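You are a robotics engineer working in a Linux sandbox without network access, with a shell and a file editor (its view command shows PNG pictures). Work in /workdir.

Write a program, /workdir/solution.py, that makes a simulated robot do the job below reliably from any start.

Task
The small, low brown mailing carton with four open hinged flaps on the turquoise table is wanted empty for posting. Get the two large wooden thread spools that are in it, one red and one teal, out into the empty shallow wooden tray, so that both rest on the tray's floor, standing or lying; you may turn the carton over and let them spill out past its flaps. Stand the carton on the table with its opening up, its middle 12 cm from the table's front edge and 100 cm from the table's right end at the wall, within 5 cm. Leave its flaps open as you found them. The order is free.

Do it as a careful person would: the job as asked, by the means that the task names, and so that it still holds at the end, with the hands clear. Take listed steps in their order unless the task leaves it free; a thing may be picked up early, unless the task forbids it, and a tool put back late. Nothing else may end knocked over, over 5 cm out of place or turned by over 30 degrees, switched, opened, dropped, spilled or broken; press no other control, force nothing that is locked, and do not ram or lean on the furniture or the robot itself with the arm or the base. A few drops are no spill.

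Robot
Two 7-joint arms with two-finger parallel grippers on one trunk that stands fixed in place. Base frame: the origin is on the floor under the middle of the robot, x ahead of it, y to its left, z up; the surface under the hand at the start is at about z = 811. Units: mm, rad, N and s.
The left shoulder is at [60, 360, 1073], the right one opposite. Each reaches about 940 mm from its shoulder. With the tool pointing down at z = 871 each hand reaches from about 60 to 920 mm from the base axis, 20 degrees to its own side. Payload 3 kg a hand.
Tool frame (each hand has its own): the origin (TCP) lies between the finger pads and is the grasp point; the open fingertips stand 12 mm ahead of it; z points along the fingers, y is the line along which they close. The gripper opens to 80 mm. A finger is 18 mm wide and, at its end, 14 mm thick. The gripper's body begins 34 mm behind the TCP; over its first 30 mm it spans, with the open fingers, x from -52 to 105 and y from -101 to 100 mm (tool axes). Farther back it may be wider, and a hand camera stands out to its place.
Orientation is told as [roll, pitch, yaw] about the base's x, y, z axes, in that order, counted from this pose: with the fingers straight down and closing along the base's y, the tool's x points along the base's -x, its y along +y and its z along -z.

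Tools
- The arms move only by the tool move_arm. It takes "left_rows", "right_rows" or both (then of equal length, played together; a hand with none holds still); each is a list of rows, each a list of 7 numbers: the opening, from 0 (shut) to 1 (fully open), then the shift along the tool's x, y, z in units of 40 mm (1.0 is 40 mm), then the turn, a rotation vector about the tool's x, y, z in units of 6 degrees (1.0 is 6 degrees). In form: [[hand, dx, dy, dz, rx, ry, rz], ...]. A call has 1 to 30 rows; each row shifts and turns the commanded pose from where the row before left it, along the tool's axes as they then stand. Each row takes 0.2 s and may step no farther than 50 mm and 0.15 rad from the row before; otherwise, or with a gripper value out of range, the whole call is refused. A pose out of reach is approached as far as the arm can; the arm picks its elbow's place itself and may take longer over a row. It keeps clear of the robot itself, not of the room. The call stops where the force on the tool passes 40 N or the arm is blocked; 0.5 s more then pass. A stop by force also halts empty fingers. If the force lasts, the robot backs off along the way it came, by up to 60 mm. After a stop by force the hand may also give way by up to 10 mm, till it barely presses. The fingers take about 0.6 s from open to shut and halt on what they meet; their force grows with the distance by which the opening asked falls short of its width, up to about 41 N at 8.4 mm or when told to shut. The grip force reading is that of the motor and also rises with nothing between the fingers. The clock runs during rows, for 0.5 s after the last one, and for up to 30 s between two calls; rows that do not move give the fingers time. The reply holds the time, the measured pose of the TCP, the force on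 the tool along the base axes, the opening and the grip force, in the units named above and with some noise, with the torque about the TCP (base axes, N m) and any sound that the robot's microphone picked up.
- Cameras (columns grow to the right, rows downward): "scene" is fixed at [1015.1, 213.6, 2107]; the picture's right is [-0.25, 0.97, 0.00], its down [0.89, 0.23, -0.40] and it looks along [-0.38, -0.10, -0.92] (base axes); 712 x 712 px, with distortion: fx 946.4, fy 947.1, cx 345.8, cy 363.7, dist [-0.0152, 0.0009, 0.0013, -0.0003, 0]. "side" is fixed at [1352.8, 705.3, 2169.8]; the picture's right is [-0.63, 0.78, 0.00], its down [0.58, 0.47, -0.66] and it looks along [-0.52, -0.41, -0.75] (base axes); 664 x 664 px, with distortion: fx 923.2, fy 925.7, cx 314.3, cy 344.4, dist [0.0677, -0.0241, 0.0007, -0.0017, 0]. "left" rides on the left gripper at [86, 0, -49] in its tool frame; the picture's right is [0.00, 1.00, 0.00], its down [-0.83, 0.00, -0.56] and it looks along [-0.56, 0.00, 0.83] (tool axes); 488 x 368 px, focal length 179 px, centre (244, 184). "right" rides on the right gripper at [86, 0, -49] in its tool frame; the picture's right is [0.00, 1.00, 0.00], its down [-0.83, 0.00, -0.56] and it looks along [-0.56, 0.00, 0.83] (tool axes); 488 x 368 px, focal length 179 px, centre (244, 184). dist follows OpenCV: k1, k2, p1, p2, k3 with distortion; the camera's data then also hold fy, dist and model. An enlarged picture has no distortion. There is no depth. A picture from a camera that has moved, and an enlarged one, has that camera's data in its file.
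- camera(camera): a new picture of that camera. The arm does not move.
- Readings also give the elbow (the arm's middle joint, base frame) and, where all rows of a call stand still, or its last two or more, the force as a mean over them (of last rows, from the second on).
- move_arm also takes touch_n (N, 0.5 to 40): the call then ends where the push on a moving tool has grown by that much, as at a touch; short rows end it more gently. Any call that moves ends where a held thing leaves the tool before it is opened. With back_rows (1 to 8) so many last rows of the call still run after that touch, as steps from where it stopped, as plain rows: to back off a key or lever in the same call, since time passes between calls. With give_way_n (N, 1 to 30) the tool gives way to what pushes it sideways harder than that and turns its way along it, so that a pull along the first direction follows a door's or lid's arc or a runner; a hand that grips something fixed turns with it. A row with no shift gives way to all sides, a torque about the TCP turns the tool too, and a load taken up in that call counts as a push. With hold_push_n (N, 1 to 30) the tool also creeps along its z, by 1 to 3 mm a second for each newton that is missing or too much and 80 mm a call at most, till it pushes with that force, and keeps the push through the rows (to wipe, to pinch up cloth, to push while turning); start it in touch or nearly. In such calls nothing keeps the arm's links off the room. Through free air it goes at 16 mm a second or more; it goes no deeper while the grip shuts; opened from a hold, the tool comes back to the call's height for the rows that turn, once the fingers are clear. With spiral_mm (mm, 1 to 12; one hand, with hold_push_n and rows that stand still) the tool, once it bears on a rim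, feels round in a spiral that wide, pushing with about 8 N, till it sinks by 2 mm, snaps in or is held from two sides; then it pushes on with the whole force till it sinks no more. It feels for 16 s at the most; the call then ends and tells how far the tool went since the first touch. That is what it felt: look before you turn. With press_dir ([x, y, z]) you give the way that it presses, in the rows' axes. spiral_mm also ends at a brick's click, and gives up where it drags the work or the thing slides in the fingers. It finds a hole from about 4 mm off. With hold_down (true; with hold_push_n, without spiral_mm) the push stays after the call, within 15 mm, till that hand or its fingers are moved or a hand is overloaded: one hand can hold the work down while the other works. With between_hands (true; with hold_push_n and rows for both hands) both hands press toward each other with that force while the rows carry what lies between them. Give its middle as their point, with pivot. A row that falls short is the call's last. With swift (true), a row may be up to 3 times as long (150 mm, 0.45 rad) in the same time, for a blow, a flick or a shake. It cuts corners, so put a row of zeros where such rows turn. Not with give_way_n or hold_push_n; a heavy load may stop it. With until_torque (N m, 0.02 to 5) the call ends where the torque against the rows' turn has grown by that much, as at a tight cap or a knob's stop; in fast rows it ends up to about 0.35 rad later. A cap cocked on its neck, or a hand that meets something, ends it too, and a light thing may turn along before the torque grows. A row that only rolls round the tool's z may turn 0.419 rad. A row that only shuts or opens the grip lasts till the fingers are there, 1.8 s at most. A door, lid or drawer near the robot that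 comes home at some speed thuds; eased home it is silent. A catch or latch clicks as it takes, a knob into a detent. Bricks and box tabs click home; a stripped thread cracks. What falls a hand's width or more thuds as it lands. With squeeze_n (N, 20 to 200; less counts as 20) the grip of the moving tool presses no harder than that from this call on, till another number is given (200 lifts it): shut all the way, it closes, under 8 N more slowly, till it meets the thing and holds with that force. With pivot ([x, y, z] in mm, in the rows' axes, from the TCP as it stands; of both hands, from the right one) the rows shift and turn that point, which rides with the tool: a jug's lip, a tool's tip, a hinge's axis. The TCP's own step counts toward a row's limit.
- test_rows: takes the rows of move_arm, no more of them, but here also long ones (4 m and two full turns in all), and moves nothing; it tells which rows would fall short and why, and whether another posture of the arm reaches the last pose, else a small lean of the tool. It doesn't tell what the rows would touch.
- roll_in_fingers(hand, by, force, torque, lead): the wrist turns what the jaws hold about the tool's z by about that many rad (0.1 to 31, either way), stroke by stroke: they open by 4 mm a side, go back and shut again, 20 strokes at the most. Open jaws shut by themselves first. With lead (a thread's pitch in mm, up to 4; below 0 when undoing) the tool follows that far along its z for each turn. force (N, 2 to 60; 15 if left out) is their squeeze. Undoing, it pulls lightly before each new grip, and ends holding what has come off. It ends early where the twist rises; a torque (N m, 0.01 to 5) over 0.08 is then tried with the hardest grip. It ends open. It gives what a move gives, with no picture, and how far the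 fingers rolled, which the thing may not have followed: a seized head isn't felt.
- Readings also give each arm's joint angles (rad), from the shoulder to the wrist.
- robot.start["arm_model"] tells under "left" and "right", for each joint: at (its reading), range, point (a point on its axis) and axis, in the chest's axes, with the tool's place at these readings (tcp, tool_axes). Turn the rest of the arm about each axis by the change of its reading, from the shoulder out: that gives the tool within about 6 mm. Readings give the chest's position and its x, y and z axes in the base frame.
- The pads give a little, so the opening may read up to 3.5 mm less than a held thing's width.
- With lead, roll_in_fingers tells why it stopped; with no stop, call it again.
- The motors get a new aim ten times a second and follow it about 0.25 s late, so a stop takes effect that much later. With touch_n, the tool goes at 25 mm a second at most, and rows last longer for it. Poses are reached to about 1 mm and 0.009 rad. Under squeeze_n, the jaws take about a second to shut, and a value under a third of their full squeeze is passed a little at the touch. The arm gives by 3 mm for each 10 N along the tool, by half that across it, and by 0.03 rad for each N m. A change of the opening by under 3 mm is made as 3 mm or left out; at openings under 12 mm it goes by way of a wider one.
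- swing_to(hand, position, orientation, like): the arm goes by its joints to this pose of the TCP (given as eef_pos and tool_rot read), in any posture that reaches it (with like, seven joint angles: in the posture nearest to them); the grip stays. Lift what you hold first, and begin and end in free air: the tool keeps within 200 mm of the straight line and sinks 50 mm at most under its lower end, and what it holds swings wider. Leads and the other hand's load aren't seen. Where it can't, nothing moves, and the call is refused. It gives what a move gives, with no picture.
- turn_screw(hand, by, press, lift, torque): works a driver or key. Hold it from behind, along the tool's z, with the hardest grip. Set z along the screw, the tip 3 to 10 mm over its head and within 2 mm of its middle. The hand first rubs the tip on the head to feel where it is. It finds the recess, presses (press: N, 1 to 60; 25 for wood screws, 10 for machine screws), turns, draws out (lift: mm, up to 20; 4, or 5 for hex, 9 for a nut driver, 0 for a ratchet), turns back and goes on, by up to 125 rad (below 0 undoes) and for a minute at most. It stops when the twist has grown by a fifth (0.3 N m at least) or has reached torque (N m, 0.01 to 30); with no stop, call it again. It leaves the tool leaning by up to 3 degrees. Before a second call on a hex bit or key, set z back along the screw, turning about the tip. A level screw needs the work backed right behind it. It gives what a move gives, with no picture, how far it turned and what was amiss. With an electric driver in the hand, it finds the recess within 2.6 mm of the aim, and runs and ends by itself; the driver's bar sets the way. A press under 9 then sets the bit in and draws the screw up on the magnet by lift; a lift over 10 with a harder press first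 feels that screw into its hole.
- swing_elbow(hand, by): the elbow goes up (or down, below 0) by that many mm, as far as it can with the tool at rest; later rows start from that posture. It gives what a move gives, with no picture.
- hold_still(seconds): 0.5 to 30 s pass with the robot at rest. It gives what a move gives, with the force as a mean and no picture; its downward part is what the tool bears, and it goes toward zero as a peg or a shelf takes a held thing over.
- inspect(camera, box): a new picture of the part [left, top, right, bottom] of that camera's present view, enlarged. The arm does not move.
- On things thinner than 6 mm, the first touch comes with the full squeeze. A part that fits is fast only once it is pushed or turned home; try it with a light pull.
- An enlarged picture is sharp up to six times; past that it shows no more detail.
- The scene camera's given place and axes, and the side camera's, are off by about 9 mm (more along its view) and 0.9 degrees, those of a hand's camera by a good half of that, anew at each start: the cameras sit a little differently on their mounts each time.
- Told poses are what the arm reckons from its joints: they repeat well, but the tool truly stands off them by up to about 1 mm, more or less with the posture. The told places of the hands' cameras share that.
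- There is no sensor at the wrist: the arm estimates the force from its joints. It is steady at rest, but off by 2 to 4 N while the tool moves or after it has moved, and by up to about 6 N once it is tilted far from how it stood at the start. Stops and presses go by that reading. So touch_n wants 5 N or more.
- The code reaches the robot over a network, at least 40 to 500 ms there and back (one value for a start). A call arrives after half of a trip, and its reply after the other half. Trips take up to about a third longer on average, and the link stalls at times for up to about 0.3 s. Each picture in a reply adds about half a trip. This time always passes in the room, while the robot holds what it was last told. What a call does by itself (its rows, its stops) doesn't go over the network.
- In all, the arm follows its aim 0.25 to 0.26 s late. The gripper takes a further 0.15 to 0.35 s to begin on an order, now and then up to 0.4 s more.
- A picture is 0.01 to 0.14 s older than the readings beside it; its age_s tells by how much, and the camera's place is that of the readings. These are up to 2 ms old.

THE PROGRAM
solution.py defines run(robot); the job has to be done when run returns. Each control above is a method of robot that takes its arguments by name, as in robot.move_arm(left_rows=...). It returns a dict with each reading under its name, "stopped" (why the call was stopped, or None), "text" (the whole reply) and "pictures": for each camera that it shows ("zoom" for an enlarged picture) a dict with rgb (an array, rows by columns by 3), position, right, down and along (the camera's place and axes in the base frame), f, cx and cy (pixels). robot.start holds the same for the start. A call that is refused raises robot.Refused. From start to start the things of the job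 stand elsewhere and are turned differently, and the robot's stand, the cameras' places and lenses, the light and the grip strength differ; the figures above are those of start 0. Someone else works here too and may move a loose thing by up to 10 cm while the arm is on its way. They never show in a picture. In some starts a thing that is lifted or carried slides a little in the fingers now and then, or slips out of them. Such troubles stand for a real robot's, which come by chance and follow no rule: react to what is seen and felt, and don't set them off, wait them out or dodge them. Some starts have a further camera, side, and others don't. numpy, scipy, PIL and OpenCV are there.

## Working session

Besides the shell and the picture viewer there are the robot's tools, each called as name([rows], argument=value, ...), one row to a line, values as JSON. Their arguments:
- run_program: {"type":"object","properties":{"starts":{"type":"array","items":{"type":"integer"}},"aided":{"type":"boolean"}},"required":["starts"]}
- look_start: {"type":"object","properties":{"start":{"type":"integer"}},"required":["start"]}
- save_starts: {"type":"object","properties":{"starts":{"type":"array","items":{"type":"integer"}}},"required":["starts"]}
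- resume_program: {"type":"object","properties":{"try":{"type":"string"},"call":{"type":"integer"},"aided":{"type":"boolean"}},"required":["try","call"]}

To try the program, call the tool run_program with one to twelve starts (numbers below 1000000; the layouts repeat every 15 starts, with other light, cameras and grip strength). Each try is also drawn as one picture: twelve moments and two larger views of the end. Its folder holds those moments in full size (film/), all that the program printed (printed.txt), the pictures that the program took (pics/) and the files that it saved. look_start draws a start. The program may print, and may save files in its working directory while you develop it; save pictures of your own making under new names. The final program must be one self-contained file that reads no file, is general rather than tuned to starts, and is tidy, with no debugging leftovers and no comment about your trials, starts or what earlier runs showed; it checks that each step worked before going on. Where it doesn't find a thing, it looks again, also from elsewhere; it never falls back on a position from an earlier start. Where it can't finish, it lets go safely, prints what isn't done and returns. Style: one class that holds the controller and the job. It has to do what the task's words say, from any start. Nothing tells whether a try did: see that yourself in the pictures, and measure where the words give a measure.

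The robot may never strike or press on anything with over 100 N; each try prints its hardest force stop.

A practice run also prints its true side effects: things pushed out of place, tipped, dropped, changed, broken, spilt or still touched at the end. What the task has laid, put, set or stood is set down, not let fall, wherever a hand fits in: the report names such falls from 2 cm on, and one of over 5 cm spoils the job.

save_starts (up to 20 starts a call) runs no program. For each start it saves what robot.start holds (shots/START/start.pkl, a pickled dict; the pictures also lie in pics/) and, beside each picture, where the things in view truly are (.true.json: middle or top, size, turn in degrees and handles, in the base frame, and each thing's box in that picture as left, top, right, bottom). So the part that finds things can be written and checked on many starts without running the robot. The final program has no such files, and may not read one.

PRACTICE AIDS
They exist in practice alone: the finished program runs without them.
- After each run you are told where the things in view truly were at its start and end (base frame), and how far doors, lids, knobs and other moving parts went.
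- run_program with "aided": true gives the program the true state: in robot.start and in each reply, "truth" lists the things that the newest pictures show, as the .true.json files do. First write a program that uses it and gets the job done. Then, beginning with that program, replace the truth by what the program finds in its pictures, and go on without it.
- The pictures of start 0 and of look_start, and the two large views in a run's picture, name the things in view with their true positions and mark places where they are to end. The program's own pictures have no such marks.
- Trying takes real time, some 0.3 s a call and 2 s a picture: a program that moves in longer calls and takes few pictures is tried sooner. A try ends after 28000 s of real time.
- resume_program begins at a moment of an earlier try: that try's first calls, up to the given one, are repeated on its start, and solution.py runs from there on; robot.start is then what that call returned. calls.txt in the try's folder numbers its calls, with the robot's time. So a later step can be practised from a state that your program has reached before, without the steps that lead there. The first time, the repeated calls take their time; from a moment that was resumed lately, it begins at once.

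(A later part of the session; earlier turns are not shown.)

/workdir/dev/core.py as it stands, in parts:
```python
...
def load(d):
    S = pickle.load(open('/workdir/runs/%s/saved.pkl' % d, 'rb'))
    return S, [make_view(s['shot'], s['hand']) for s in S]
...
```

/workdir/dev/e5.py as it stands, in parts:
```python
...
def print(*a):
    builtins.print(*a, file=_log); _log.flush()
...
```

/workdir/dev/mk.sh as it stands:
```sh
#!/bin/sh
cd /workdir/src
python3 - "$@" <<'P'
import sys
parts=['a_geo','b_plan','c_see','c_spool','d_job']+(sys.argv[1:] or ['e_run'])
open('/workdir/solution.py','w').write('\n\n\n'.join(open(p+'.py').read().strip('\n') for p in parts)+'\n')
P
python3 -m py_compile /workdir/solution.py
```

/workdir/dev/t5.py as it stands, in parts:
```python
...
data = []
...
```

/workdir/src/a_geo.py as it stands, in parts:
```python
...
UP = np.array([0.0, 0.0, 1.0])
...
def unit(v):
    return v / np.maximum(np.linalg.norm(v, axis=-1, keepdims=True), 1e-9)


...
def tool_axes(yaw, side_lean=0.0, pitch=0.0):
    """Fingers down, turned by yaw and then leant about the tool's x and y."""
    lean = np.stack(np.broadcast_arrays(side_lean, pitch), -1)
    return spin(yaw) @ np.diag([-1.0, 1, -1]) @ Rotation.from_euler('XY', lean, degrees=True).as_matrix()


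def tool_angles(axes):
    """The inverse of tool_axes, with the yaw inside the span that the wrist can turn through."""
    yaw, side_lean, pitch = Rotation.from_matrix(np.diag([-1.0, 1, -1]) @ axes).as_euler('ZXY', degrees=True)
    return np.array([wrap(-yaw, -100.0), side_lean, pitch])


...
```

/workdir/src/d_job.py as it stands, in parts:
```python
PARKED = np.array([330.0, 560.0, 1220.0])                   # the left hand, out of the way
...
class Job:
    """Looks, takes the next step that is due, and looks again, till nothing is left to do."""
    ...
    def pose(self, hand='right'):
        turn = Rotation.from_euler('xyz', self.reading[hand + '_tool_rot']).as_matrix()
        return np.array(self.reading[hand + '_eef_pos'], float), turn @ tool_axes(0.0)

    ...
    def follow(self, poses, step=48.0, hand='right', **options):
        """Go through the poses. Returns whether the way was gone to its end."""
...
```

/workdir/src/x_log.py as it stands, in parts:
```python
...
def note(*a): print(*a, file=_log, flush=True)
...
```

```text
start 11: the program ran to its end; ended at 254 s after 102 calls; force stops 0; side effects: none; picture: runs/017_start11/film.png
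truly, at the start (base frame, mm): large wooden thread spool middle [688.0, 60.0, 843.0], turned -90.0 degrees; wool tray top [665.0, -270.0, 816.0], turned -90.0 degrees; large wooden thread spool middle [632.0, 60.0, 843.0], turned -90.0 degrees; mailing carton middle [660.0, 60.0, 859.0], turned -90.0 degrees; turquoise table top top [890.0, -100.0, 811.0], turned -90.0 degrees; mailing carton right flap middle [660.0, -75.0, 943.0], turned to 110.0 degrees (shut 0.0, open 170.0); mailing carton left flap middle [660.0, 194.0, 943.0], turned to 110.0 degrees (shut 0.0, open 170.0); mailing carton front flap middle [534.0, 60.0, 919.0], turned to 165.2 degrees (shut 0.0, open 170.0); wool tray middle [665.0, -270.0, 836.0], turned -90.0 degrees; mailing carton back flap middle [760.0, 60.0, 948.0], turned to 110.0 degrees (shut 0.0, open 170.0); white carton front flap middle [875.0, -346.0, 1042.0], turned to 62.0 degrees (shut 0.0, open 170.0); quilt block middle [848.0, -132.0, 813.0], turned -86.0 degrees; cream sewing machine pattern dial middle [829.0, 142.0, 991.0], turned to 0.0 degrees (shut 0.0, open 90.0); cream sewing machine start button middle [845.0, 382.0, 1011.0], slid to -0.0 (shut 0.0, open 4.0); white carton left flap middle [965.0, -257.0, 984.0], turned to -0.0 degrees (shut 0.0, open 170.0); cream sewing machine handwheel middle [890.0, 80.0, 991.0], turned to 0.0 degrees (shut 0.0, open 360.0)
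truly, at the end (base frame, mm): large wooden thread spool middle [664.0, -268.0, 844.0], turned -93.0 degrees; wool tray top [665.0, -270.0, 816.0], turned -90.0 degrees; large wooden thread spool middle [610.0, -187.0, 844.0], turned -136.0 degrees; mailing carton middle [657.0, 205.0, 859.0], turned -89.0 degrees; turquoise table top top [890.0, -100.0, 811.0], turned -90.0 degrees; white carton front flap middle [875.0, -346.0, 1042.0], turned to 62.0 degrees (shut 0.0, open 170.0); wool tray middle [665.0, -270.0, 836.0], turned -90.0 degrees; white carton left flap middle [965.0, -257.0, 984.0], turned to -0.0 degrees (shut 0.0, open 170.0); mailing carton right flap middle [659.0, 71.0, 943.0], turned to 109.3 degrees (shut 0.0, open 170.0); quilt block middle [848.0, -132.0, 813.0], turned -86.0 degrees; white carton middle [967.0, -344.0, 899.0], turned -89.0 degrees; rolled tape measure middle [825.0, -545.0, 820.0], turned -90.0 degrees; white carton right flap middle [970.0, -530.0, 1028.0], turned to 132.0 degrees (shut 0.0, open 170.0); quilt block middle [850.0, -10.0, 813.0], turned -90.0 degrees; wound bobbin middle [940.0, -100.0, 817.0], turned -90.0 degrees; cream sewing machine handwheel middle [890.0, 80.0, 991.0], turned to 0.0 degrees (shut 0.0, open 360.0)
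truly, parts that move: mailing carton right flap turns from 0 (shut) to 170 (open) degrees: 110 at the start, 109.3 to 110 on the way, 109.3 at the end; mailing carton left flap turns from 0 (shut) to 170 (open) degrees: 110 at the start, 110 to 110 on the way, 110 at the end; mailing carton front flap turns from 0 (shut) to 170 (open) degrees: 165.2 at the start, 165.2 to 165.4 on the way, 165.4 at the end; mailing carton back flap turns from 0 (shut) to 170 (open) degrees: 110 at the start, 110 to 110 on the way, 110 at the end; white carton front flap turns from 0 (shut) to 170 (open) degrees: 62 at the start, 62 to 62 on the way, 62 at the end; cream sewing machine pattern dial turns from 0 (shut) to 90 (open) degrees: 0 at the start, 0 to 0 on the way, 0 at the end; cream sewing machine start button slides from 0 (shut) to 4 (open) mm: -0 at the start, -0 to -0 on the way, -0 at the end; white carton left flap turns from 0 (shut) to 170 (open) degrees: -0 at the start, -0 to -0 on the way, -0 at the end
Done.

start 12: the program ran to its end; ended at 190 s after 85 calls; force stops 0; side effects: none; picture: runs/017_start12/film.png
truly, at the start (base frame, mm): large wooden thread spool middle [688.0, 60.0, 843.0], turned -90.0 degrees; wool tray top [665.0, -270.0, 816.0], turned -90.0 degrees; large wooden thread spool middle [632.0, 60.0, 843.0], turned -90.0 degrees; mailing carton middle [660.0, 60.0, 859.0], turned -90.0 degrees; turquoise table top top [890.0, -100.0, 811.0], turned -90.0 degrees; mailing carton left flap middle [660.0, 194.0, 943.0], turned to 110.0 degrees (shut 0.0, open 170.0); mailing carton front flap middle [534.0, 60.0, 919.0], turned to 165.2 degrees (shut 0.0, open 170.0); white carton front flap middle [875.0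, -346.0, 1042.0], turned to 62.0 degrees (shut 0.0, open 170.0); mailing carton right flap middle [660.0, -75.0, 943.0], turned to 110.0 degrees (shut 0.0, open 170.0); wool tray middle [665.0, -270.0, 836.0], turned -90.0 degrees; mailing carton back flap middle [760.0, 60.0, 948.0], turned to 110.0 degrees (shut 0.0, open 170.0); cream sewing machine pattern dial middle [829.0, 142.0, 991.0], turned to 0.0 degrees (shut 0.0, open 90.0); white carton left flap middle [965.0, -257.0, 984.0], turned to -0.0 degrees (shut 0.0, open 170.0); cream sewing machine start button middle [845.0, 382.0, 1011.0], slid to -0.0 (shut 0.0, open 4.0); small plastic thread spool middle [890.0, 225.0, 1072.0], turned -11.0 degrees; cream sewing machine stitch length dial middle [829.0, 142.0, 916.0], turned to 90.0 degrees (shut 0.0, open 180.0)
truly, at the end (base frame, mm): large wooden thread spool middle [646.0, -354.0, 844.0], turned -128.0 degrees; wool tray top [665.0, -270.0, 816.0], turned -90.0 degrees; large wooden thread spool middle [663.0, -271.0, 844.0], turned -90.0 degrees; mailing carton middle [658.0, 200.0, 859.0], turned -90.0 degrees; turquoise table top top [890.0, -100.0, 811.0], turned -90.0 degrees; white carton front flap middle [875.0, -346.0, 1042.0], turned to 62.0 degrees (shut 0.0, open 170.0); wool tray middle [665.0, -270.0, 836.0], turned -90.0 degrees; white carton left flap middle [965.0, -257.0, 984.0], turned to -0.0 degrees (shut 0.0, open 170.0); mailing carton right flap middle [659.0, 66.0, 943.0], turned to 110.0 degrees (shut 0.0, open 170.0); quilt block middle [848.0, -132.0, 813.0], turned -86.0 degrees; notions card middle [917.0, -346.0, 818.0], turned -90.0 degrees; white carton middle [967.0, -344.0, 899.0], turned -89.0 degrees; notions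 card middle [920.0, -428.0, 818.0], turned -90.0 degrees; rolled tape measure middle [825.0, -545.0, 820.0], turned -90.0 degrees; white carton right flap middle [970.0, -530.0, 1028.0], turned to 132.0 degrees (shut 0.0, open 170.0); quilt block middle [850.0, -10.0, 813.0], turned -90.0 degrees
truly, parts that move: mailing carton left flap turns from 0 (shut) to 170 (open) degrees: 110 at the start, 110 to 110 on the way, 110 at the end; mailing carton front flap turns from 0 (shut) to 170 (open) degrees: 165.2 at the start, 165.2 to 165.3 on the way, 165.3 at the end; white carton front flap turns from 0 (shut) to 170 (open) degrees: 62 at the start, 62 to 62 on the way, 62 at the end; mailing carton right flap turns from 0 (shut) to 170 (open) degrees: 110 at the start, 110 to 110.6 on the way, 110 at the end; mailing carton back flap turns from 0 (shut) to 170 (open) degrees: 110 at the start, 110 to 110 on the way, 110 at the end; cream sewing machine pattern dial turns from 0 (shut) to 90 (open) degrees: 0 at the start, 0 to 0 on the way, 0 at the end; white carton left flap turns from 0 (shut) to 170 (open) degrees: -0 at the start, -0 to -0 on the way, -0 at the end; cream sewing machine start button slides from 0 (shut) to 4 (open) mm: -0 at the start, -0 to -0 on the way, -0 at the end
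Not done: a flap does not stand as it was found.

start 13: the program ran to its end; ended at 1179 s after 526 calls; force stops 11, the hardest at 40 N; side effects: pressed on door frame door with the arm or base; picture: runs/017_start13/film.png
truly, at the start (base frame, mm): large wooden thread spool middle [688.0, 60.0, 843.0], turned -90.0 degrees; wool tray top [665.0, -270.0, 816.0], turned -90.0 degrees; large wooden thread spool middle [632.0, 60.0, 843.0], turned -90.0 degrees; mailing carton middle [660.0, 60.0, 859.0], turned -90.0 degrees; turquoise table top top [890.0, -100.0, 811.0], turned -90.0 degrees; mailing carton left flap middle [660.0, 194.0, 943.0], turned to 110.0 degrees (shut 0.0, open 170.0); mailing carton right flap middle [660.0, -75.0, 943.0], turned to 110.0 degrees (shut 0.0, open 170.0); mailing carton front flap middle [534.0, 60.0, 919.0], turned to 165.2 degrees (shut 0.0, open 170.0); wool tray middle [665.0, -270.0, 836.0], turned -90.0 degrees; cream sewing machine start button middle [845.0, 382.0, 1011.0], slid to -0.0 (shut 0.0, open 4.0); small plastic thread spool middle [890.0, 225.0, 1072.0], turned -11.0 degrees; cream sewing machine pattern dial middle [829.0, 142.0, 991.0], turned to 0.0 degrees (shut 0.0, open 90.0); cream sewing machine foot lifter middle [848.0, 415.0, 986.0], turned to 0.0 degrees (shut 0.0, open 55.0); mailing carton back flap middle [760.0, 60.0, 948.0], turned to 110.0 degrees (shut 0.0, open 170.0); white carton front flap middle [875.0, -346.0, 1042.0], turned to 62.0 degrees (shut 0.0, open 170.0); ovenware carton front flap middle [759.0, 626.0, 1079.0], turned to -0.0 degrees (shut 0.0, open 170.0)
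truly, at the end (base frame, mm): large wooden thread spool middle [665.0, -269.0, 844.0], turned -92.0 degrees; wool tray top [665.0, -270.0, 816.0], turned -90.0 degrees; large wooden thread spool middle [645.0, 158.0, 843.0], turned -87.0 degrees; mailing carton middle [660.0, 61.0, 859.0], turned -90.0 degrees; turquoise table top top [890.0, -100.0, 811.0], turned -90.0 degrees; mailing carton left flap middle [660.0, 195.0, 943.0], turned to 110.0 degrees (shut 0.0, open 170.0); mailing carton back flap middle [760.0, 60.0, 948.0], turned to 110.0 degrees (shut 0.0, open 170.0); cream sewing machine pattern dial middle [829.0, 142.0, 991.0], turned to 0.0 degrees (shut 0.0, open 90.0); mailing carton front flap middle [534.0, 61.0, 919.0], turned to 165.4 degrees (shut 0.0, open 170.0); cream sewing machine stitch length dial middle [829.0, 142.0, 916.0], turned to 90.0 degrees (shut 0.0, open 180.0); cream sewing machine handwheel middle [890.0, 80.0, 991.0], turned to 0.0 degrees (shut 0.0, open 360.0); small plastic thread spool middle [890.0, 225.0, 1072.0], turned -11.0 degrees; mailing carton right flap middle [660.0, -91.0, 931.0], turned to 139.2 degrees (shut 0.0, open 170.0); cream sewing machine power switch middle [801.0, 115.0, 837.0], turned to -0.0 degrees (shut 0.0, open 40.0); cream sewing machine middle [890.0, 260.0, 935.0], turned -90.0 degrees; cream sewing machine start button middle [845.0, 382.0, 1011.0], slid to -0.0 (shut 0.0, open 4.0)
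truly, parts that move: mailing carton left flap turns from 0 (shut) to 170 (open) degrees: 110 at the start, 110 to 110 on the way, 110 at the end; mailing carton right flap turns from 0 (shut) to 170 (open) degrees: 110 at the start, 110 to 139.2 on the way, 139.2 at the end; mailing carton front flap turns from 0 (shut) to 170 (open) degrees: 165.2 at the start, 165.2 to 165.4 on the way, 165.4 at the end; cream sewing machine start button slides from 0 (shut) to 4 (open) mm: -0 at the start, -0 to -0 on the way, -0 at the end; cream sewing machine pattern dial turns from 0 (shut) to 90 (open) degrees: 0 at the start, 0 to 0 on the way, 0 at the end; cream sewing machine foot lifter turns from 0 (shut) to 55 (open) degrees: 0 at the start, 0 to 0 on the way, 0 at the end; mailing carton back flap turns from 0 (shut) to 170 (open) degrees: 110 at the start, 110 to 110 on the way, 110 at the end; white carton front flap turns from 0 (shut) to 170 (open) degrees: 62 at the start, 62 to 62 on the way, 62 at the end
Not done: the teal spool is not seen in the tray; the carton is 146 mm from its place; a flap does not stand as it was found.

start 14: the program ran to its end; ended at 182 s after 85 calls; force stops 0; side effects: none; picture: runs/017_start14/film.png
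truly, at the start (base frame, mm): large wooden thread spool middle [688.0, 60.0, 843.0], turned -90.0 degrees; wool tray top [665.0, -270.0, 816.0], turned -90.0 degrees; large wooden thread spool middle [632.0, 60.0, 843.0], turned -90.0 degrees; mailing carton middle [660.0, 60.0, 859.0], turned -90.0 degrees; turquoise table top top [890.0, -100.0, 811.0], turned -90.0 degrees; mailing carton left flap middle [660.0, 194.0, 943.0], turned to 110.0 degrees (shut 0.0, open 170.0); mailing carton right flap middle [660.0, -75.0, 943.0], turned to 110.0 degrees (shut 0.0, open 170.0); small plastic thread spool middle [890.0, 225.0, 1072.0], turned -11.0 degrees; cream sewing machine pattern dial middle [829.0, 142.0, 991.0], turned to 0.0 degrees (shut 0.0, open 90.0); mailing carton front flap middle [534.0, 60.0, 919.0], turned to 165.2 degrees (shut 0.0, open 170.0); cream sewing machine start button middle [845.0, 382.0, 1011.0], slid to -0.0 (shut 0.0, open 4.0); white carton front flap middle [875.0, -346.0, 1042.0], turned to 62.0 degrees (shut 0.0, open 170.0); mailing carton back flap middle [760.0, 60.0, 948.0], turned to 110.0 degrees (shut 0.0, open 170.0); wool tray middle [665.0, -270.0, 836.0], turned -90.0 degrees; cream sewing machine foot lifter middle [848.0, 415.0, 986.0], turned to 0.0 degrees (shut 0.0, open 55.0); cream sewing machine stitch length dial middle [829.0, 142.0, 916.0], turned to 90.0 degrees (shut 0.0, open 180.0)
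truly, at the end (base frame, mm): large wooden thread spool middle [647.0, -353.0, 844.0], turned -129.0 degrees; wool tray top [665.0, -270.0, 816.0], turned -90.0 degrees; large wooden thread spool middle [663.0, -270.0, 844.0], turned -91.0 degrees; mailing carton middle [656.0, 206.0, 859.0], turned -89.0 degrees; turquoise table top top [890.0, -100.0, 811.0], turned -90.0 degrees; white carton front flap middle [875.0, -346.0, 1042.0], turned to 62.0 degrees (shut 0.0, open 170.0); wool tray middle [665.0, -270.0, 836.0], turned -90.0 degrees; white carton left flap middle [965.0, -257.0, 984.0], turned to -0.0 degrees (shut 0.0, open 170.0); quilt block middle [848.0, -132.0, 813.0], turned -86.0 degrees; mailing carton right flap middle [657.0, 72.0, 943.0], turned to 109.0 degrees (shut 0.0, open 170.0); notions card middle [917.0, -346.0, 818.0], turned -90.0 degrees; white carton middle [967.0, -344.0, 899.0], turned -89.0 degrees; notions card middle [920.0, -428.0, 818.0], turned -90.0 degrees; rolled tape measure middle [825.0, -545.0, 820.0], turned -90.0 degrees; white carton right flap middle [970.0, -530.0, 1028.0], turned to 132.0 degrees (shut 0.0, open 170.0); quilt block middle [850.0, -10.0, 813.0], turned -90.0 degrees
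truly, parts that move: mailing carton left flap turns from 0 (shut) to 170 (open) degrees: 110 at the start, 110 to 110 on the way, 110 at the end; mailing carton right flap turns from 0 (shut) to 170 (open) degrees: 110 at the start, 109 to 110 on the way, 109 at the end; cream sewing machine pattern dial turns from 0 (shut) to 90 (open) degrees: 0 at the start, 0 to 0 on the way, 0 at the end; mailing carton front flap turns from 0 (shut) to 170 (open) degrees: 165.2 at the start, 165.2 to 165.3 on the way, 165.3 at the end; cream sewing machine start button slides from 0 (shut) to 4 (open) mm: -0 at the start, -0 to -0 on the way, -0 at the end; white carton front flap turns from 0 (shut) to 170 (open) degrees: 62 at the start, 62 to 62 on the way, 62 at the end; mailing carton back flap turns from 0 (shut) to 170 (open) degrees: 110 at the start, 110 to 110 on the way, 110 at the end; cream sewing machine foot lifter turns from 0 (shut) to 55 (open) degrees: 0 at the start, 0 to 0 on the way, 0 at the end
Done.
```

```bash
cd /workdir && python3 dev/rep.py 017
```

```text
017_start10 grasp(7.3) set(11.3) grasp(7.2) set(13.5) SLIP flap(20.0) | sup 0.86 0.68 sperr 1.0 165 111 110 109/165 110 111 117 | END ['a flap does not stand as it was found'] miss 0.3 t 175.9 pics 26
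017_start11 grasp(7.5) MOVED grasp(6.9) set(27.1) grasp(7.1) set(13.6) flap(20.0) | sup 0.86 0.66 sperr 0.9 164 110 110 110/164 109 110 110 | END [] miss 1.0 t 252.7 pics 33
017_start12 grasp(7.3) set(9.9) grasp(7.2) set(13.2) flap(20.0) | sup 0.85 0.61 sperr 2.3 165 110 110 110/165 108 111 120 | END ['a flap does not stand as it was found'] miss 2.5 t 190.1 pics 27
017_start13 grasp(7.2) MOVED grasp(7.0) set(25.1) grasp(2.8) set(12.9) STOP set(12.8) STOP set(12.8) STOP set(12.9) STOP set(12.9) STOP set(13.0) STOP set(12.9) STOP set(12.8) STOP set(12.9) STOP set(12.8) STOP set(12.9) STOP STOP STOP set(12.9) STOP set(12.8) STOP set(12.8) STOP set(12.8) STOP set(12.8) STOP set(12.9) STOP set(12.8) STOP set(12.9) STOP set(12.8) STOP set(12.9) STOP set(12.8) STOP set(12.8) STOP set(12.8) STOP set(12.9) STOP set(12.9) STOP set(12.9) STOP set(12.8) STOP set(12.9) STOP set(12.9) STOP set(12.8) STOP set(12.9) STOP set(12.9) STOP set(12.9) STOP set(12.9) STOP set(12.9) STOP set(12.8) STOP set(12.8) STOP grasp(2.8) | sup 0.83 0.75 sperr 1.8 164 110 110 109/165 138 110 110 | END ['the teal spool is not seen in the tray', 'the carton is 146 mm from its place', 'a flap does not stand as it was found'] miss 146.4 t 1178.8 pic
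017_start14 grasp(7.2) set(9.6) grasp(7.0) set(13.2) flap(20.0) | sup 0.83 0.64 sperr 0.9 165 109 110 110/165 108 110 111 | END [] miss 2.0 t 182.1 pics 27
017_start2 grasp(7.3) set(10.9) grasp(6.9) SLIP grasp(7.3) set(13.2) set(13.2) SLIP grasp(7.2) set(13.4) flap(20.0) | sup 0.88 0.59 sperr 1.4 164 110 110 109/164 108 112 116 | END [] miss 0.2 t 374.0 pics 50
017_start3 grasp(7.3) set(10.0) grasp(7.0) set(13.2) flap(20.0) | sup 0.87 0.66 sperr 1.3 163 111 110 110/163 109 110 111 | END [] miss 3.0 t 176.7 pics 27
017_start6 grasp(7.3) set(9.5) grasp(7.1) set(13.4) SLIP flap(20.0) | sup 0.83 0.64 sperr 1.7 164 110 110 110/165 109 110 111 | END [] miss 2.1 t 186.5 pics 27
017_start8 grasp(7.3) set(10.3) grasp(6.9) MOVED grasp(7.5) set(13.2) flap(20.0) | sup 0.89 0.61 sperr 1.3 165 110 110 110/165 109 110 112 | END [] miss 1.3 t 218.1 pics 33
017_start9 grasp(7.2) set(10.6) grasp(6.8) MOVED grasp(6.0) set(13.0) flap(20.0) | sup 0.85 0.54 sperr 1.4 164 111 110 110/164 110 110 111 | END [] miss 3.2 t 226.9 pics 33
```

```bash
cd /workdir; grep -n 'grasp(\|ACT grasp' runs/017_start13/log.txt | head; awk '/ACT grasp/{n++} n>=3' runs/017_start13/log.txt | head -42 | cut -c1-230
```

```text
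21:ACT grasp [632.   60.5 852.3] [-23.7   0.9  17.4] gap 7.2
44:ACT grasp [687.7  56.9 850.2] [152.1   3.3  29.9] gap 7.0
83:ACT grasp [653.3 136.5 862.1] [231.4  25.4  33.2] gap 2.8
778:ACT grasp [653.3 136.5 862.1] [231.4  25.4  33.2] gap 2.8
ACT grasp [653.3 136.5 862.1] [231.4  25.4  33.2] gap 2.8
    go r [ 653.7  131.6 1056.4] [231.2  25.3  33.5] err [0.9 0.1 0.3] w 56.9 F [1.5, -0.4, 1.8] t 121.3   
    go r [652.4 135.  906.1] [231.5  25.3  32.9] err [-0.8 -0.3 -1. ] w 56.9 F [1.7, 0.0, 0.5] t 123.0   
        truth [[665, -269, 844, -92, 0], [651, 142, 843, -84, 0], 'C', [660, 60, 859, -90, 0], 165, 116, 110, 110, 'T', [665, -270]]
  last look shift [-0.2 -0.5  0. ] c 2.3 s 1.05 outline 31.4 shot 20
    go r [653.  136.7 862.6] [231.4  25.2  32.9] err [-0.3  0.2  0.5] w 56.9 F [0.8, -0.7, 0.1] t 125.5   
        truth [[665, -269, 844, -92, 0], [651, 142, 843, -84, 0], 'C', [660, 60, 859, -90, 0], 165, 138, 110, 110, 'T', [665, -270]]
    go r [653.4 136.6 864.7] [231.5  25.1  33.1] err [ 0.4 -0.1  2.1] w 44.1 F [1.9, 0.6, 3.4] t 127.1   
        truth [[665, -269, 844, -92, 0], [652, 142, 844, -84, 2], 'C', [660, 60, 859, -90, 0], 165, 138, 110, 110, 'T', [665, -270]]
    go r [ 653.9  131.  1054.1] [231.2  25.3  33. ] err [ 1.1 -0.5 -2. ] w 41.0 F [0.5, -0.4, 0.1] t 129.5   
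        truth [[665, -269, 844, -92, 0], [652, 138, 1031, -83, 9], 'C', [660, 60, 859, -90, 0], 165, 138, 110, 110, 'T', [665, -270]]
  plan set 5 [12.9 12.9 12.8 12.8] -> 0 [ 616.4 -207.3  864.3] [181.3  22.1  26.6] 80 cost 6.1 
ACT set [ 616.4 -207.3  864.3] [181.3  22.1  26.6] gap 12.9
    go r [ 520.  -264.7 1062.6] [184.3  22.2  27. ] err [ 8.8 25.6  0.3] w 41.0 F [2.8, 0.5, 1.1] t 133.6 stopped in row 13 (right hand): the arm was blocked; the commanded pose is now the measure  
        truth [[665, -269, 844, -92, 0], [521, -260, 1038, -128, 8], 'C', [660, 60, 859, -90, 0], 165, 138, 110, 'T', [665, -270]]
    go r [ 692.4 -284.  1081.2] [150.2   0.2   0. ] err [0.5 0.8 0.2] w 41.0 F [1.6, -0.8, -1.8] t 136.7   
        truth [[665, -269, 844, -92, 0], [681, -283, 1059, -154, 36], 'C', [660, 60, 859, -90, 0], 138, 110, 'T', [665, -270]]
    go r [ 636.1 -269.5 1081.2] [-0.1 -0.1  0.2] err [0.2 0.3 0.2] w 41.0 F [0.9, -0.6, 0.2] t 141.4   
        truth [[665, -269, 844, -92, 0], [646, -265, 1059, 55, 36], 'C', [660, 60, 859, -90, 0], 165, 138, 110, 'T', [665, -270]]
    go r [ 634.9   77.  1078.6] [-34.8  -0.2  -0.4] err [-0.9  0.1 -2.4] w 41.0 F [1.7, -1.5, -0.2] t 144.0   
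        truth [[665, -269, 844, -92, 0], [646, 75, 1057, 21, 36], 'C', [660, 60, 859, -90, 0], 165, 138, 110, 110, 'T', [665, -270]]
    go r [ 658.    29.  1082.3] [84.6 -0.1 -0.1] err [ 0.3 -0.8  1.3] w 41.0 F [0.1, 0.5, 1.8] t 147.9   
        truth [[665, -269, 844, -92, 0], [654, 40, 1060, 140, 36], 'C', [660, 60, 859, -90, 0], 165, 138, 110, 110, 'T', [665, -270]]
    go r [ 687.7   73.1 1080.3] [204.9  -0.6  -0.1] err [ 0.1  0.7 -0.7] w 41.0 F [1.0, -0.3, 0.1] t 151.8   
        truth [[665, -269, 844, -92, 0], [681, 65, 1058, -100, 36], 'C', [660, 60, 859, -90, 0], 165, 138, 110, 110, 'T', [665, -270]]
  support 0.89 tray 2 shot 25
  support 0.86 carton 3 shot 25
LOOK 21 5 tray [ 665.9 -269.7    0. ] carton [660.6  59.4 180.1 164.7 138.3 109.9 109.8] err [ 0.6 -0.6]
  spool R tray [0.0, 0.0, 1.0] c 6.2 s 1.01 err [0.8 0.6 0. ] tilt 0
  plan set 5 [12.8 12.8 12.8 12.8] -> 0 [ 616.1 -208.   864.2] [181.8  23.2  26.1] 80 cost 6.2 
ACT set [ 616.1 -208.   864.2] [181.8  23.2  26.1] gap 12.8
    go r [ 535.2 -247.6 1063.2] [185.3  20.8  23.7] err [21.7 48.6  1. ] w 41.0 F [0.9, 1.0, -0.7] t 162.1 stopped in row 12 (right hand): the arm was blocked (forearm on something outside); the co  
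        truth [[665, -269, 844, -92, 0], [534, -243, 1039, -126, 9], 'C', [660, 60, 859, -90, 0], 165, 138, 110, 'T', [665, -270]]
    go r [ 691.2 -284.2 1081.4] [150.    0.    0.3] err [-0.6  0.5  0.4] w 41.0 F [0.4, 0.2, 1.1] t 165.0   
        truth [[665, -269, 844, -92, 0], [680, -283, 1059, -155, 36], 'C', [660, 60, 859, -90, 0], 138, 110, 'T', [665, -270]]
    go r [ 636.  -270.  1081.4] [ 0.4 -0.2  0.1] err [ 0.1 -0.3  0.4] w 41.0 F [0.1, 0.0, -0.1] t 169.7   
        truth [[665, -269, 844, -92, 0], [646, -265, 1059, 55, 36], 'C', [660, 60, 859, -90, 0], 165, 138, 110, 'T', [665, -270]]
    go r [ 637.2   76.5 1081. ] [-35.3   0.    0.3] err [ 1.2 -0.2  0. ] w 41.0 F [0.7, 0.3, 0.7] t 172.5   
        truth [[665, -269, 844, -92, 0], [648, 75, 1059, 20, 35], 'C', [660, 60, 859, -90, 0], 165, 138, 110, 110, 'T', [665, -270]]
    go r [ 658.4   29.9 1081.1] [85.   0.1  0. ] err [0.4 0.3 0.1] w 41.0 F [2.0, 1.1, 1.4] t 176.4   
        truth [[665, -269, 844, -92, 0], [655, 40, 1059, 140, 36], 'C', [660, 60, 859, -90, 0], 165, 138, 110, 110, 'T', [665, -270]]
    go r [ 688.1   72.  1081. ] [204.7   0.    0. ] err [ 0.3 -0.1  0. ] w 41.0 F [0.4, -0.1, 0.9] t 180.2   
```

View /workdir/runs/017_start13/film.png

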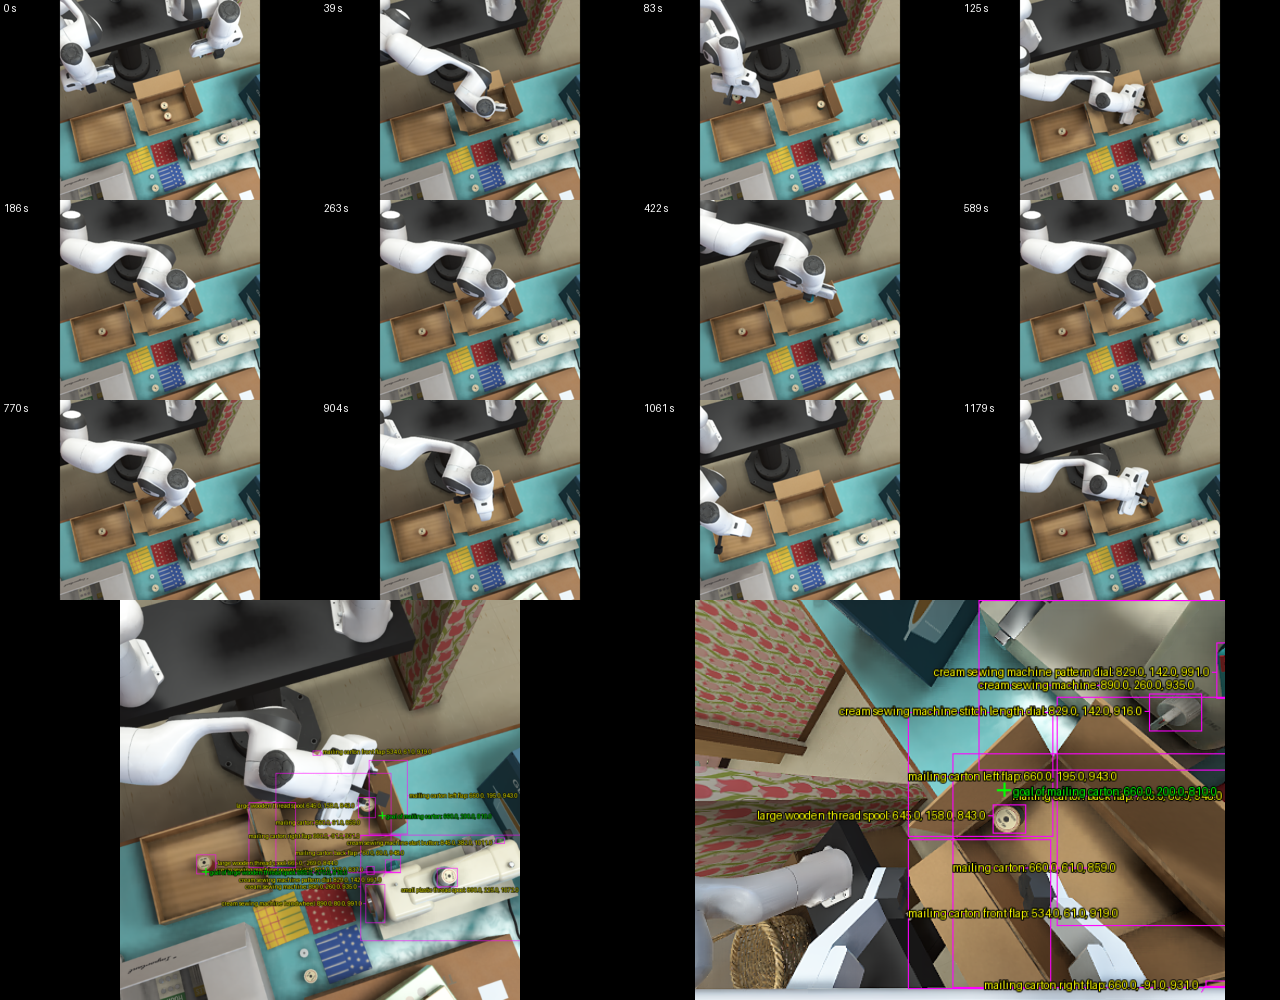

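```bash
cd /workdir && python3 - <<'E'
import pickle, numpy as np, json, glob
s = pickle.load(open('shots/13/start.pkl','rb'))
print(s['arm_model']['right'])
print({k: v for k, v in s.items() if k not in ('arm_model','pictures','text','truth')})
names = {}
for f in glob.glob('shots/*/pics/*.true.json') + glob.glob('shots/*/*.true.json'):
    d = json.load(open(f)); d = d if isinstance(d, list) else d.get('things', d)
    for t in d:
        if isinstance(t, dict) and 'door' in t.get('name',''): names[f] = t
print(list(names.items())[:3])
S = pickle.load(open('runs/017_start13/saved.pkl','rb'))
print({json.dumps(t) for s in S for t in s['truth'] if 'door' in t['name']})
print({t['name'] for s in S for t in s['truth']})
E
grep -o 'stopped.*' runs/017_start13/log.txt | cut -c1-110 | sed 's/row [0-9]*//' | sort | uniq -c; cat start0/pics/000_scene.json | head -c 600
```

```text
{'at': [0.15149, -0.22427, 0.12776, 2.15304, 0.03019, 1.21108, 0.26564], 'range': [[-2.86234, 2.86234], [-1.72788, 1.72788], [-2.86234, 2.86234], [0.10472, 3.03687], [-2.86234, 2.86234], [-0.57596, 3.12414], [-3.64774, 2.07694]], 'point': [[60.0, -360.0, 0.0], [60.0, -360.0, 0.0], [-9.5, -370.6, 308.1], [67.8, -348.2, 326.3], [442.0, -243.9, 268.4], [442.0, -243.9, 268.4], [527.0, -220.8, 161.4]], 'axis': [[0.0, 0.0, 1.0], [-0.1509, 0.9886, 0.0], [-0.2198, -0.0335, 0.975], [-0.2724, 0.9618, -0.0283], [0.9033, 0.2455, -0.3519], [-0.2623, 0.965, -0.0001], [0.0001, 0.0, -1.0]], 'slides': [False, False, False, False, False, False, False], 'tcp': [527.0, -220.8, 61.4], 'tool_axes': [[-1.0, 0.0003, -0.0001], [0.0003, 1.0, 0.0], [0.0001, 0.0, -1.0]]}
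{'stopped': None, 'clock': 0.0, 'left_eef_pos': [548.6, 283.7, 1166.0], 'left_tool_rot': [0.0, 0.0, 0.0], 'left_contact_force': [0.0, 0.0, 0.0], 'left_torque': [0.0, 0.0, 0.0], 'left_width': 80.0, 'left_grasp_force': 0.0, 'left_joint angles': [0.066, -0.211, 0.082, 2.059, 0.017, 1.293, 0.14], 'left_elbow': [74.0, 352.1, 1398.9], 'right_eef_pos': [526.9, -220.9, 1134.3], 'right_tool_rot': [0.0, 0.0, 0.0], 'right_contact_force': [0.0, 0.0, 0.0], 'right_torque': [0.0, 0.0, 0.0], 'right_width': 80.0, 'right_grasp_force': 0.0, 'right_joint angles': [0.152, -0.223, 0.127, 2.154, 0.03, 1.211, 0.265], 'right_elbow': [67.9, -348.0, 1398.9], 'chest position': [0.0, -0.1, 1073.0], 'chest axes': [[1.0, -0.0002, 0.0], [0.0002, 1.0, 0.0], [0.0, 0.0, 1.0]]}
[]
set()
{'mailing carton right flap', 'mailing carton front flap', 'small plastic thread spool', 'cream sewing machine pattern dial', 'quilt block', 'white carton right flap', 'mailing carton back flap', 'cream sewing machine stitch length dial', 'mailing carton left flap', 'wool tray', 'notions card', 'cream sewing machine handwheel', 'white carton left flap', 'turquoise table top', 'white carton front flap', 'cream sewing machine bobbin cover', 'cream sewing machine', 'rolled tape measure', 'large wooden thread spool', 'mailing carton', 'cream sewing machine start button', 'white carton', 'cream sewing machine power switch'}
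     26 stopped in  (right hand): the arm was blocked (forearm on something outside); the co  
      1 stopped in  (right hand): the arm was blocked (forearm on something outside); the com  
      1 stopped in  (right hand): the arm was blocked; the commanded pose is now the measure  
      1 stopped in  (right hand): the arm was blocked; the commanded pose is now the measured  
      3 stopped in  (right hand): the force on the tool changed by as much as was asked; the   
     11 stopped in  (right hand): the force on the tool passed its limit at 40 N (the readin  
{"position": [1015.1, 213.6, 2107.0], "right": [-0.2499, 0.9683, 0.0], "down": [0.889, 0.2294, -0.3963], "along": [-0.3837, -0.099, -0.9181], "f": 946.4, "cx": 345.8, "cy": 363.7, "fy": 947.1, "dist": [-0.0152, 0.0009, 0.0013, -0.0003, 0], "model": "radial", "age_s": 0.03}
```

```bash
cd /workdir && python3 - <<'E'
import pickle, cv2, numpy as np
S = pickle.load(open('runs/017_start13/saved.pkl','rb'))
ims = [cv2.resize(S[i]['shot']['rgb'][..., ::-1], None, fx=1.4, fy=1.4) for i in (0, 4, 5, 2)]
cv2.imwrite('view/v.png', np.vstack([np.hstack(ims[:2]), np.hstack(ims[2:])]))
for i in (0,4,5,2): print({k: np.round(v,2).tolist() for k, v in S[i]['shot'].items() if k in ('position','right','down','along')})
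E
```

```text
{'position': [449.4, -399.6, 1270.0], 'right': [0.0, 1.0, 0.0], 'down': [0.94, -0.0, 0.33], 'along': [0.33, 0.0, -0.94]}
{'position': [764.6, 111.0, 1130.1], 'right': [0.42, -0.91, -0.0], 'down': [-0.75, -0.35, 0.56], 'along': [-0.51, -0.23, -0.83]}
{'position': [762.7, -327.2, 1130.7], 'right': [-0.5, -0.86, -0.0], 'down': [-0.72, 0.41, 0.56], 'along': [-0.48, 0.28, -0.83]}
{'position': [566.5, 128.9, 1129.4], 'right': [0.58, 0.82, 0.0], 'down': [0.67, -0.48, 0.56], 'along': [0.46, -0.32, -0.83]}
```

View /workdir/view/v.png

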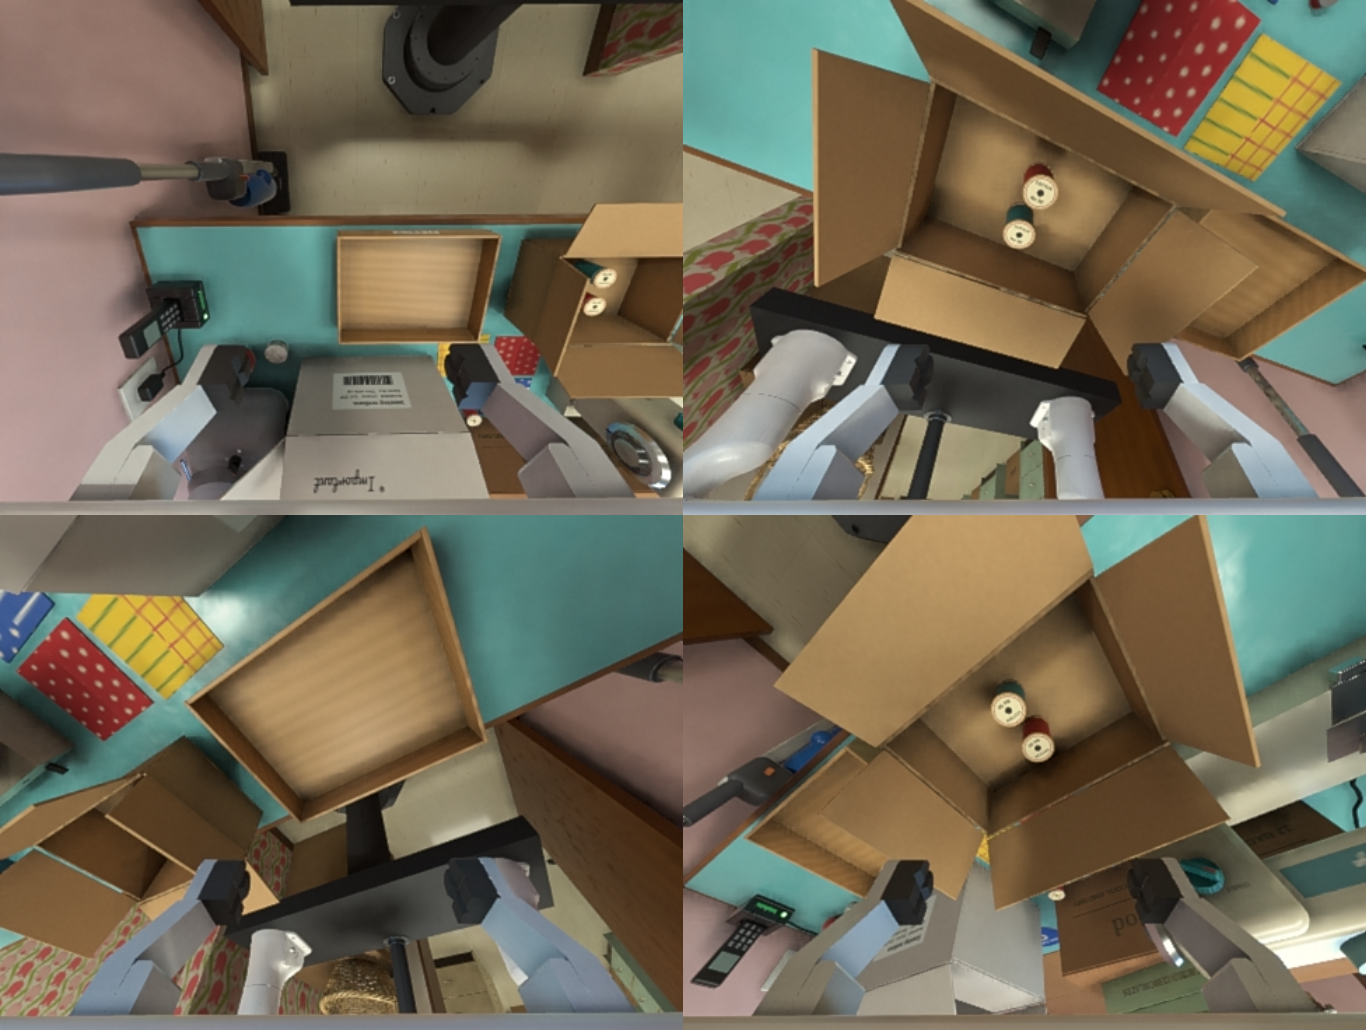

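```bash
cd /workdir && cat > src/x_t4.py <<'E'
def fk(model, q):
    pts = np.array([*model['point'], model['tcp']], float) + [0, 0, 1073]; ax = np.array(model['axis'], float)
    for i in range(7):
        R = Rotation.from_rotvec(unit(ax[i]) * (q[i] - model['at'][i])).as_matrix()
        pts[i + 1:] = pts[i] + (pts[i + 1:] - pts[i]) @ R.T; ax[i + 1:] = ax[i + 1:] @ R.T
    return pts, ax
def run(robot):
    j = Job(robot); M = robot.start['arm_model']['right']; data = []
    def show(tag):
        q = np.array(j.reading['right_joint angles']); pts, ax = fk(M, q)
        line = unit(pts[5] - pts[0]); up = unit(UP - line * line[2]); e = pts[3] - pts[0]
        sw = np.degrees(np.arctan2(e @ np.cross(line, up), e @ up))
        p, R = j.pose(); data.append((tag, q, p, R))
        note(tag, p.round(), tool_angles(R).round(), 'swivel %.0f' % sw, 'q', np.degrees(q).round(), 'elbow', pts[3].round(), 't', j.reading['clock'], j.reading['stopped'] or '')
    def go(p, a, n=4):
        poses = j.line(j.pose(), (np.array(p, float), tool_axes(*a)), 40)
        for i in range(0, len(poses), n):
            j.follow(poses[i:i + n]); show('go')
    def swing(by):
        try:
            j.reading = robot.swing_elbow(hand='right', by=by); show('SWING'); note(j.reading['text'][:200])
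        except robot.Refused as e: note('refused', e)
    j.follow([(PARKED, tool_axes(0.0))], hand='left'); show('start')
    go((630, 80, 1080), (-35, 0, 0), 30); go((660, 30, 1080), (85, 0, 0), 30); go((688, 72, 1080), (205, 0, 0), 30)
    go((631, 70, 1140), (160, 4.6, 33)); go((660, 60, 1040), (160, 4.6, 33)); swing(300); go((631, 70, 1140), (160, 4.6, 33))
    go((653, 131, 1150), (231, 25, 33)); go((653, 131, 1050), (231, 25, 33)); swing(300)
    go((653, 131, 1150), (231, 25, 33), 1); go((653, 131, 1050), (231, 25, 33), 30)
    for i in range(3): j.follow([j.pose()] * 5); show('rest')
    go((600, -100, 1060), (200, 24, 30)); swing(300); go((560, -200, 1060), (190, 23, 28)); swing(300)
    go((660, -270, 1080), (150, 0, 0)); go((636, -270, 1080), (0, 0, 0), 30)
    go((660, -150, 1040), (0, -20, 0), 30); go((660, -150, 1040), (0, 30, 0), 3); go((660, -150, 1040), (0, 0, 35), 3); go((660, -150, 1040), (0, 0, -35), 3)
    pickle.dump((M, data), open('joints.pkl', 'wb'))
E
dev/mk.sh x_log x_t4
```

```text
(no output)
```

run_program(starts=[13])

```text
start 13: the program ran to its end; ended at 61 s after 42 calls; force stops 0; side effects: none; picture: runs/018_start13/film.png
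truly, at the start (base frame, mm): large wooden thread spool middle [688.0, 60.0, 843.0], turned -90.0 degrees; wool tray top [665.0, -270.0, 816.0], turned -90.0 degrees; large wooden thread spool middle [632.0, 60.0, 843.0], turned -90.0 degrees; mailing carton middle [660.0, 60.0, 859.0], turned -90.0 degrees; turquoise table top top [890.0, -100.0, 811.0], turned -90.0 degrees; mailing carton left flap middle [660.0, 194.0, 943.0], turned to 110.0 degrees (shut 0.0, open 170.0); mailing carton right flap middle [660.0, -75.0, 943.0], turned to 110.0 degrees (shut 0.0, open 170.0); mailing carton front flap middle [534.0, 60.0, 919.0], turned to 165.2 degrees (shut 0.0, open 170.0); wool tray middle [665.0, -270.0, 836.0], turned -90.0 degrees; cream sewing machine start button middle [845.0, 382.0, 1011.0], slid to -0.0 (shut 0.0, open 4.0); small plastic thread spool middle [890.0, 225.0, 1072.0], turned -11.0 degrees; cream sewing machine pattern dial middle [829.0, 142.0, 991.0], turned to 0.0 degrees (shut 0.0, open 90.0); cream sewing machine foot lifter middle [848.0, 415.0, 986.0], turned to 0.0 degrees (shut 0.0, open 55.0); mailing carton back flap middle [760.0, 60.0, 948.0], turned to 110.0 degrees (shut 0.0, open 170.0); white carton front flap middle [875.0, -346.0, 1042.0], turned to 62.0 degrees (shut 0.0, open 170.0); ovenware carton front flap middle [759.0, 626.0, 1079.0], turned to -0.0 degrees (shut 0.0, open 170.0)
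truly, at the end (base frame, mm): large wooden thread spool middle [688.0, 60.0, 843.0], turned -90.0 degrees; wool tray top [665.0, -270.0, 816.0], turned -90.0 degrees; large wooden thread spool middle [632.0, 60.0, 843.0], turned -90.0 degrees; mailing carton middle [660.0, 60.0, 859.0], turned -90.0 degrees; turquoise table top top [890.0, -100.0, 811.0], turned -90.0 degrees; mailing carton right flap middle [660.0, -75.0, 943.0], turned to 110.0 degrees (shut 0.0, open 170.0); wool tray middle [665.0, -270.0, 836.0], turned -90.0 degrees; mailing carton back flap middle [760.0, 60.0, 948.0], turned to 110.0 degrees (shut 0.0, open 170.0); mailing carton front flap middle [534.0, 60.0, 919.0], turned to 165.2 degrees (shut 0.0, open 170.0); white carton front flap middle [875.0, -346.0, 1042.0], turned to 62.0 degrees (shut 0.0, open 170.0); quilt block middle [848.0, -132.0, 813.0], turned -86.0 degrees; quilt block middle [850.0, -10.0, 813.0], turned -90.0 degrees; cream sewing machine handwheel middle [890.0, 80.0, 991.0], turned to 0.0 degrees (shut 0.0, open 360.0); white carton left flap middle [965.0, -257.0, 984.0], turned to -0.0 degrees (shut 0.0, open 170.0); cream sewing machine pattern dial middle [829.0, 142.0, 991.0], turned to 0.0 degrees (shut 0.0, open 90.0); mailing carton left flap middle [660.0, 194.0, 943.0], turned to 110.0 degrees (shut 0.0, open 170.0)
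truly, parts that move: mailing carton left flap turns from 0 (shut) to 170 (open) degrees: 110 at the start, 110 to 110 on the way, 110 at the end; mailing carton right flap turns from 0 (shut) to 170 (open) degrees: 110 at the start, 110 to 110 on the way, 110 at the end; mailing carton front flap turns from 0 (shut) to 170 (open) degrees: 165.2 at the start, 165.2 to 165.2 on the way, 165.2 at the end; cream sewing machine start button slides from 0 (shut) to 4 (open) mm: -0 at the start, -0 to -0 on the way, -0 at the end; cream sewing machine pattern dial turns from 0 (shut) to 90 (open) degrees: 0 at the start, 0 to 0 on the way, 0 at the end; cream sewing machine foot lifter turns from 0 (shut) to 55 (open) degrees: 0 at the start, 0 to 0 on the way, 0 at the end; mailing carton back flap turns from 0 (shut) to 170 (open) degrees: 110 at the start, 110 to 110 on the way, 110 at the end; white carton front flap turns from 0 (shut) to 170 (open) degrees: 62 at the start, 62 to 62 on the way, 62 at the end
```

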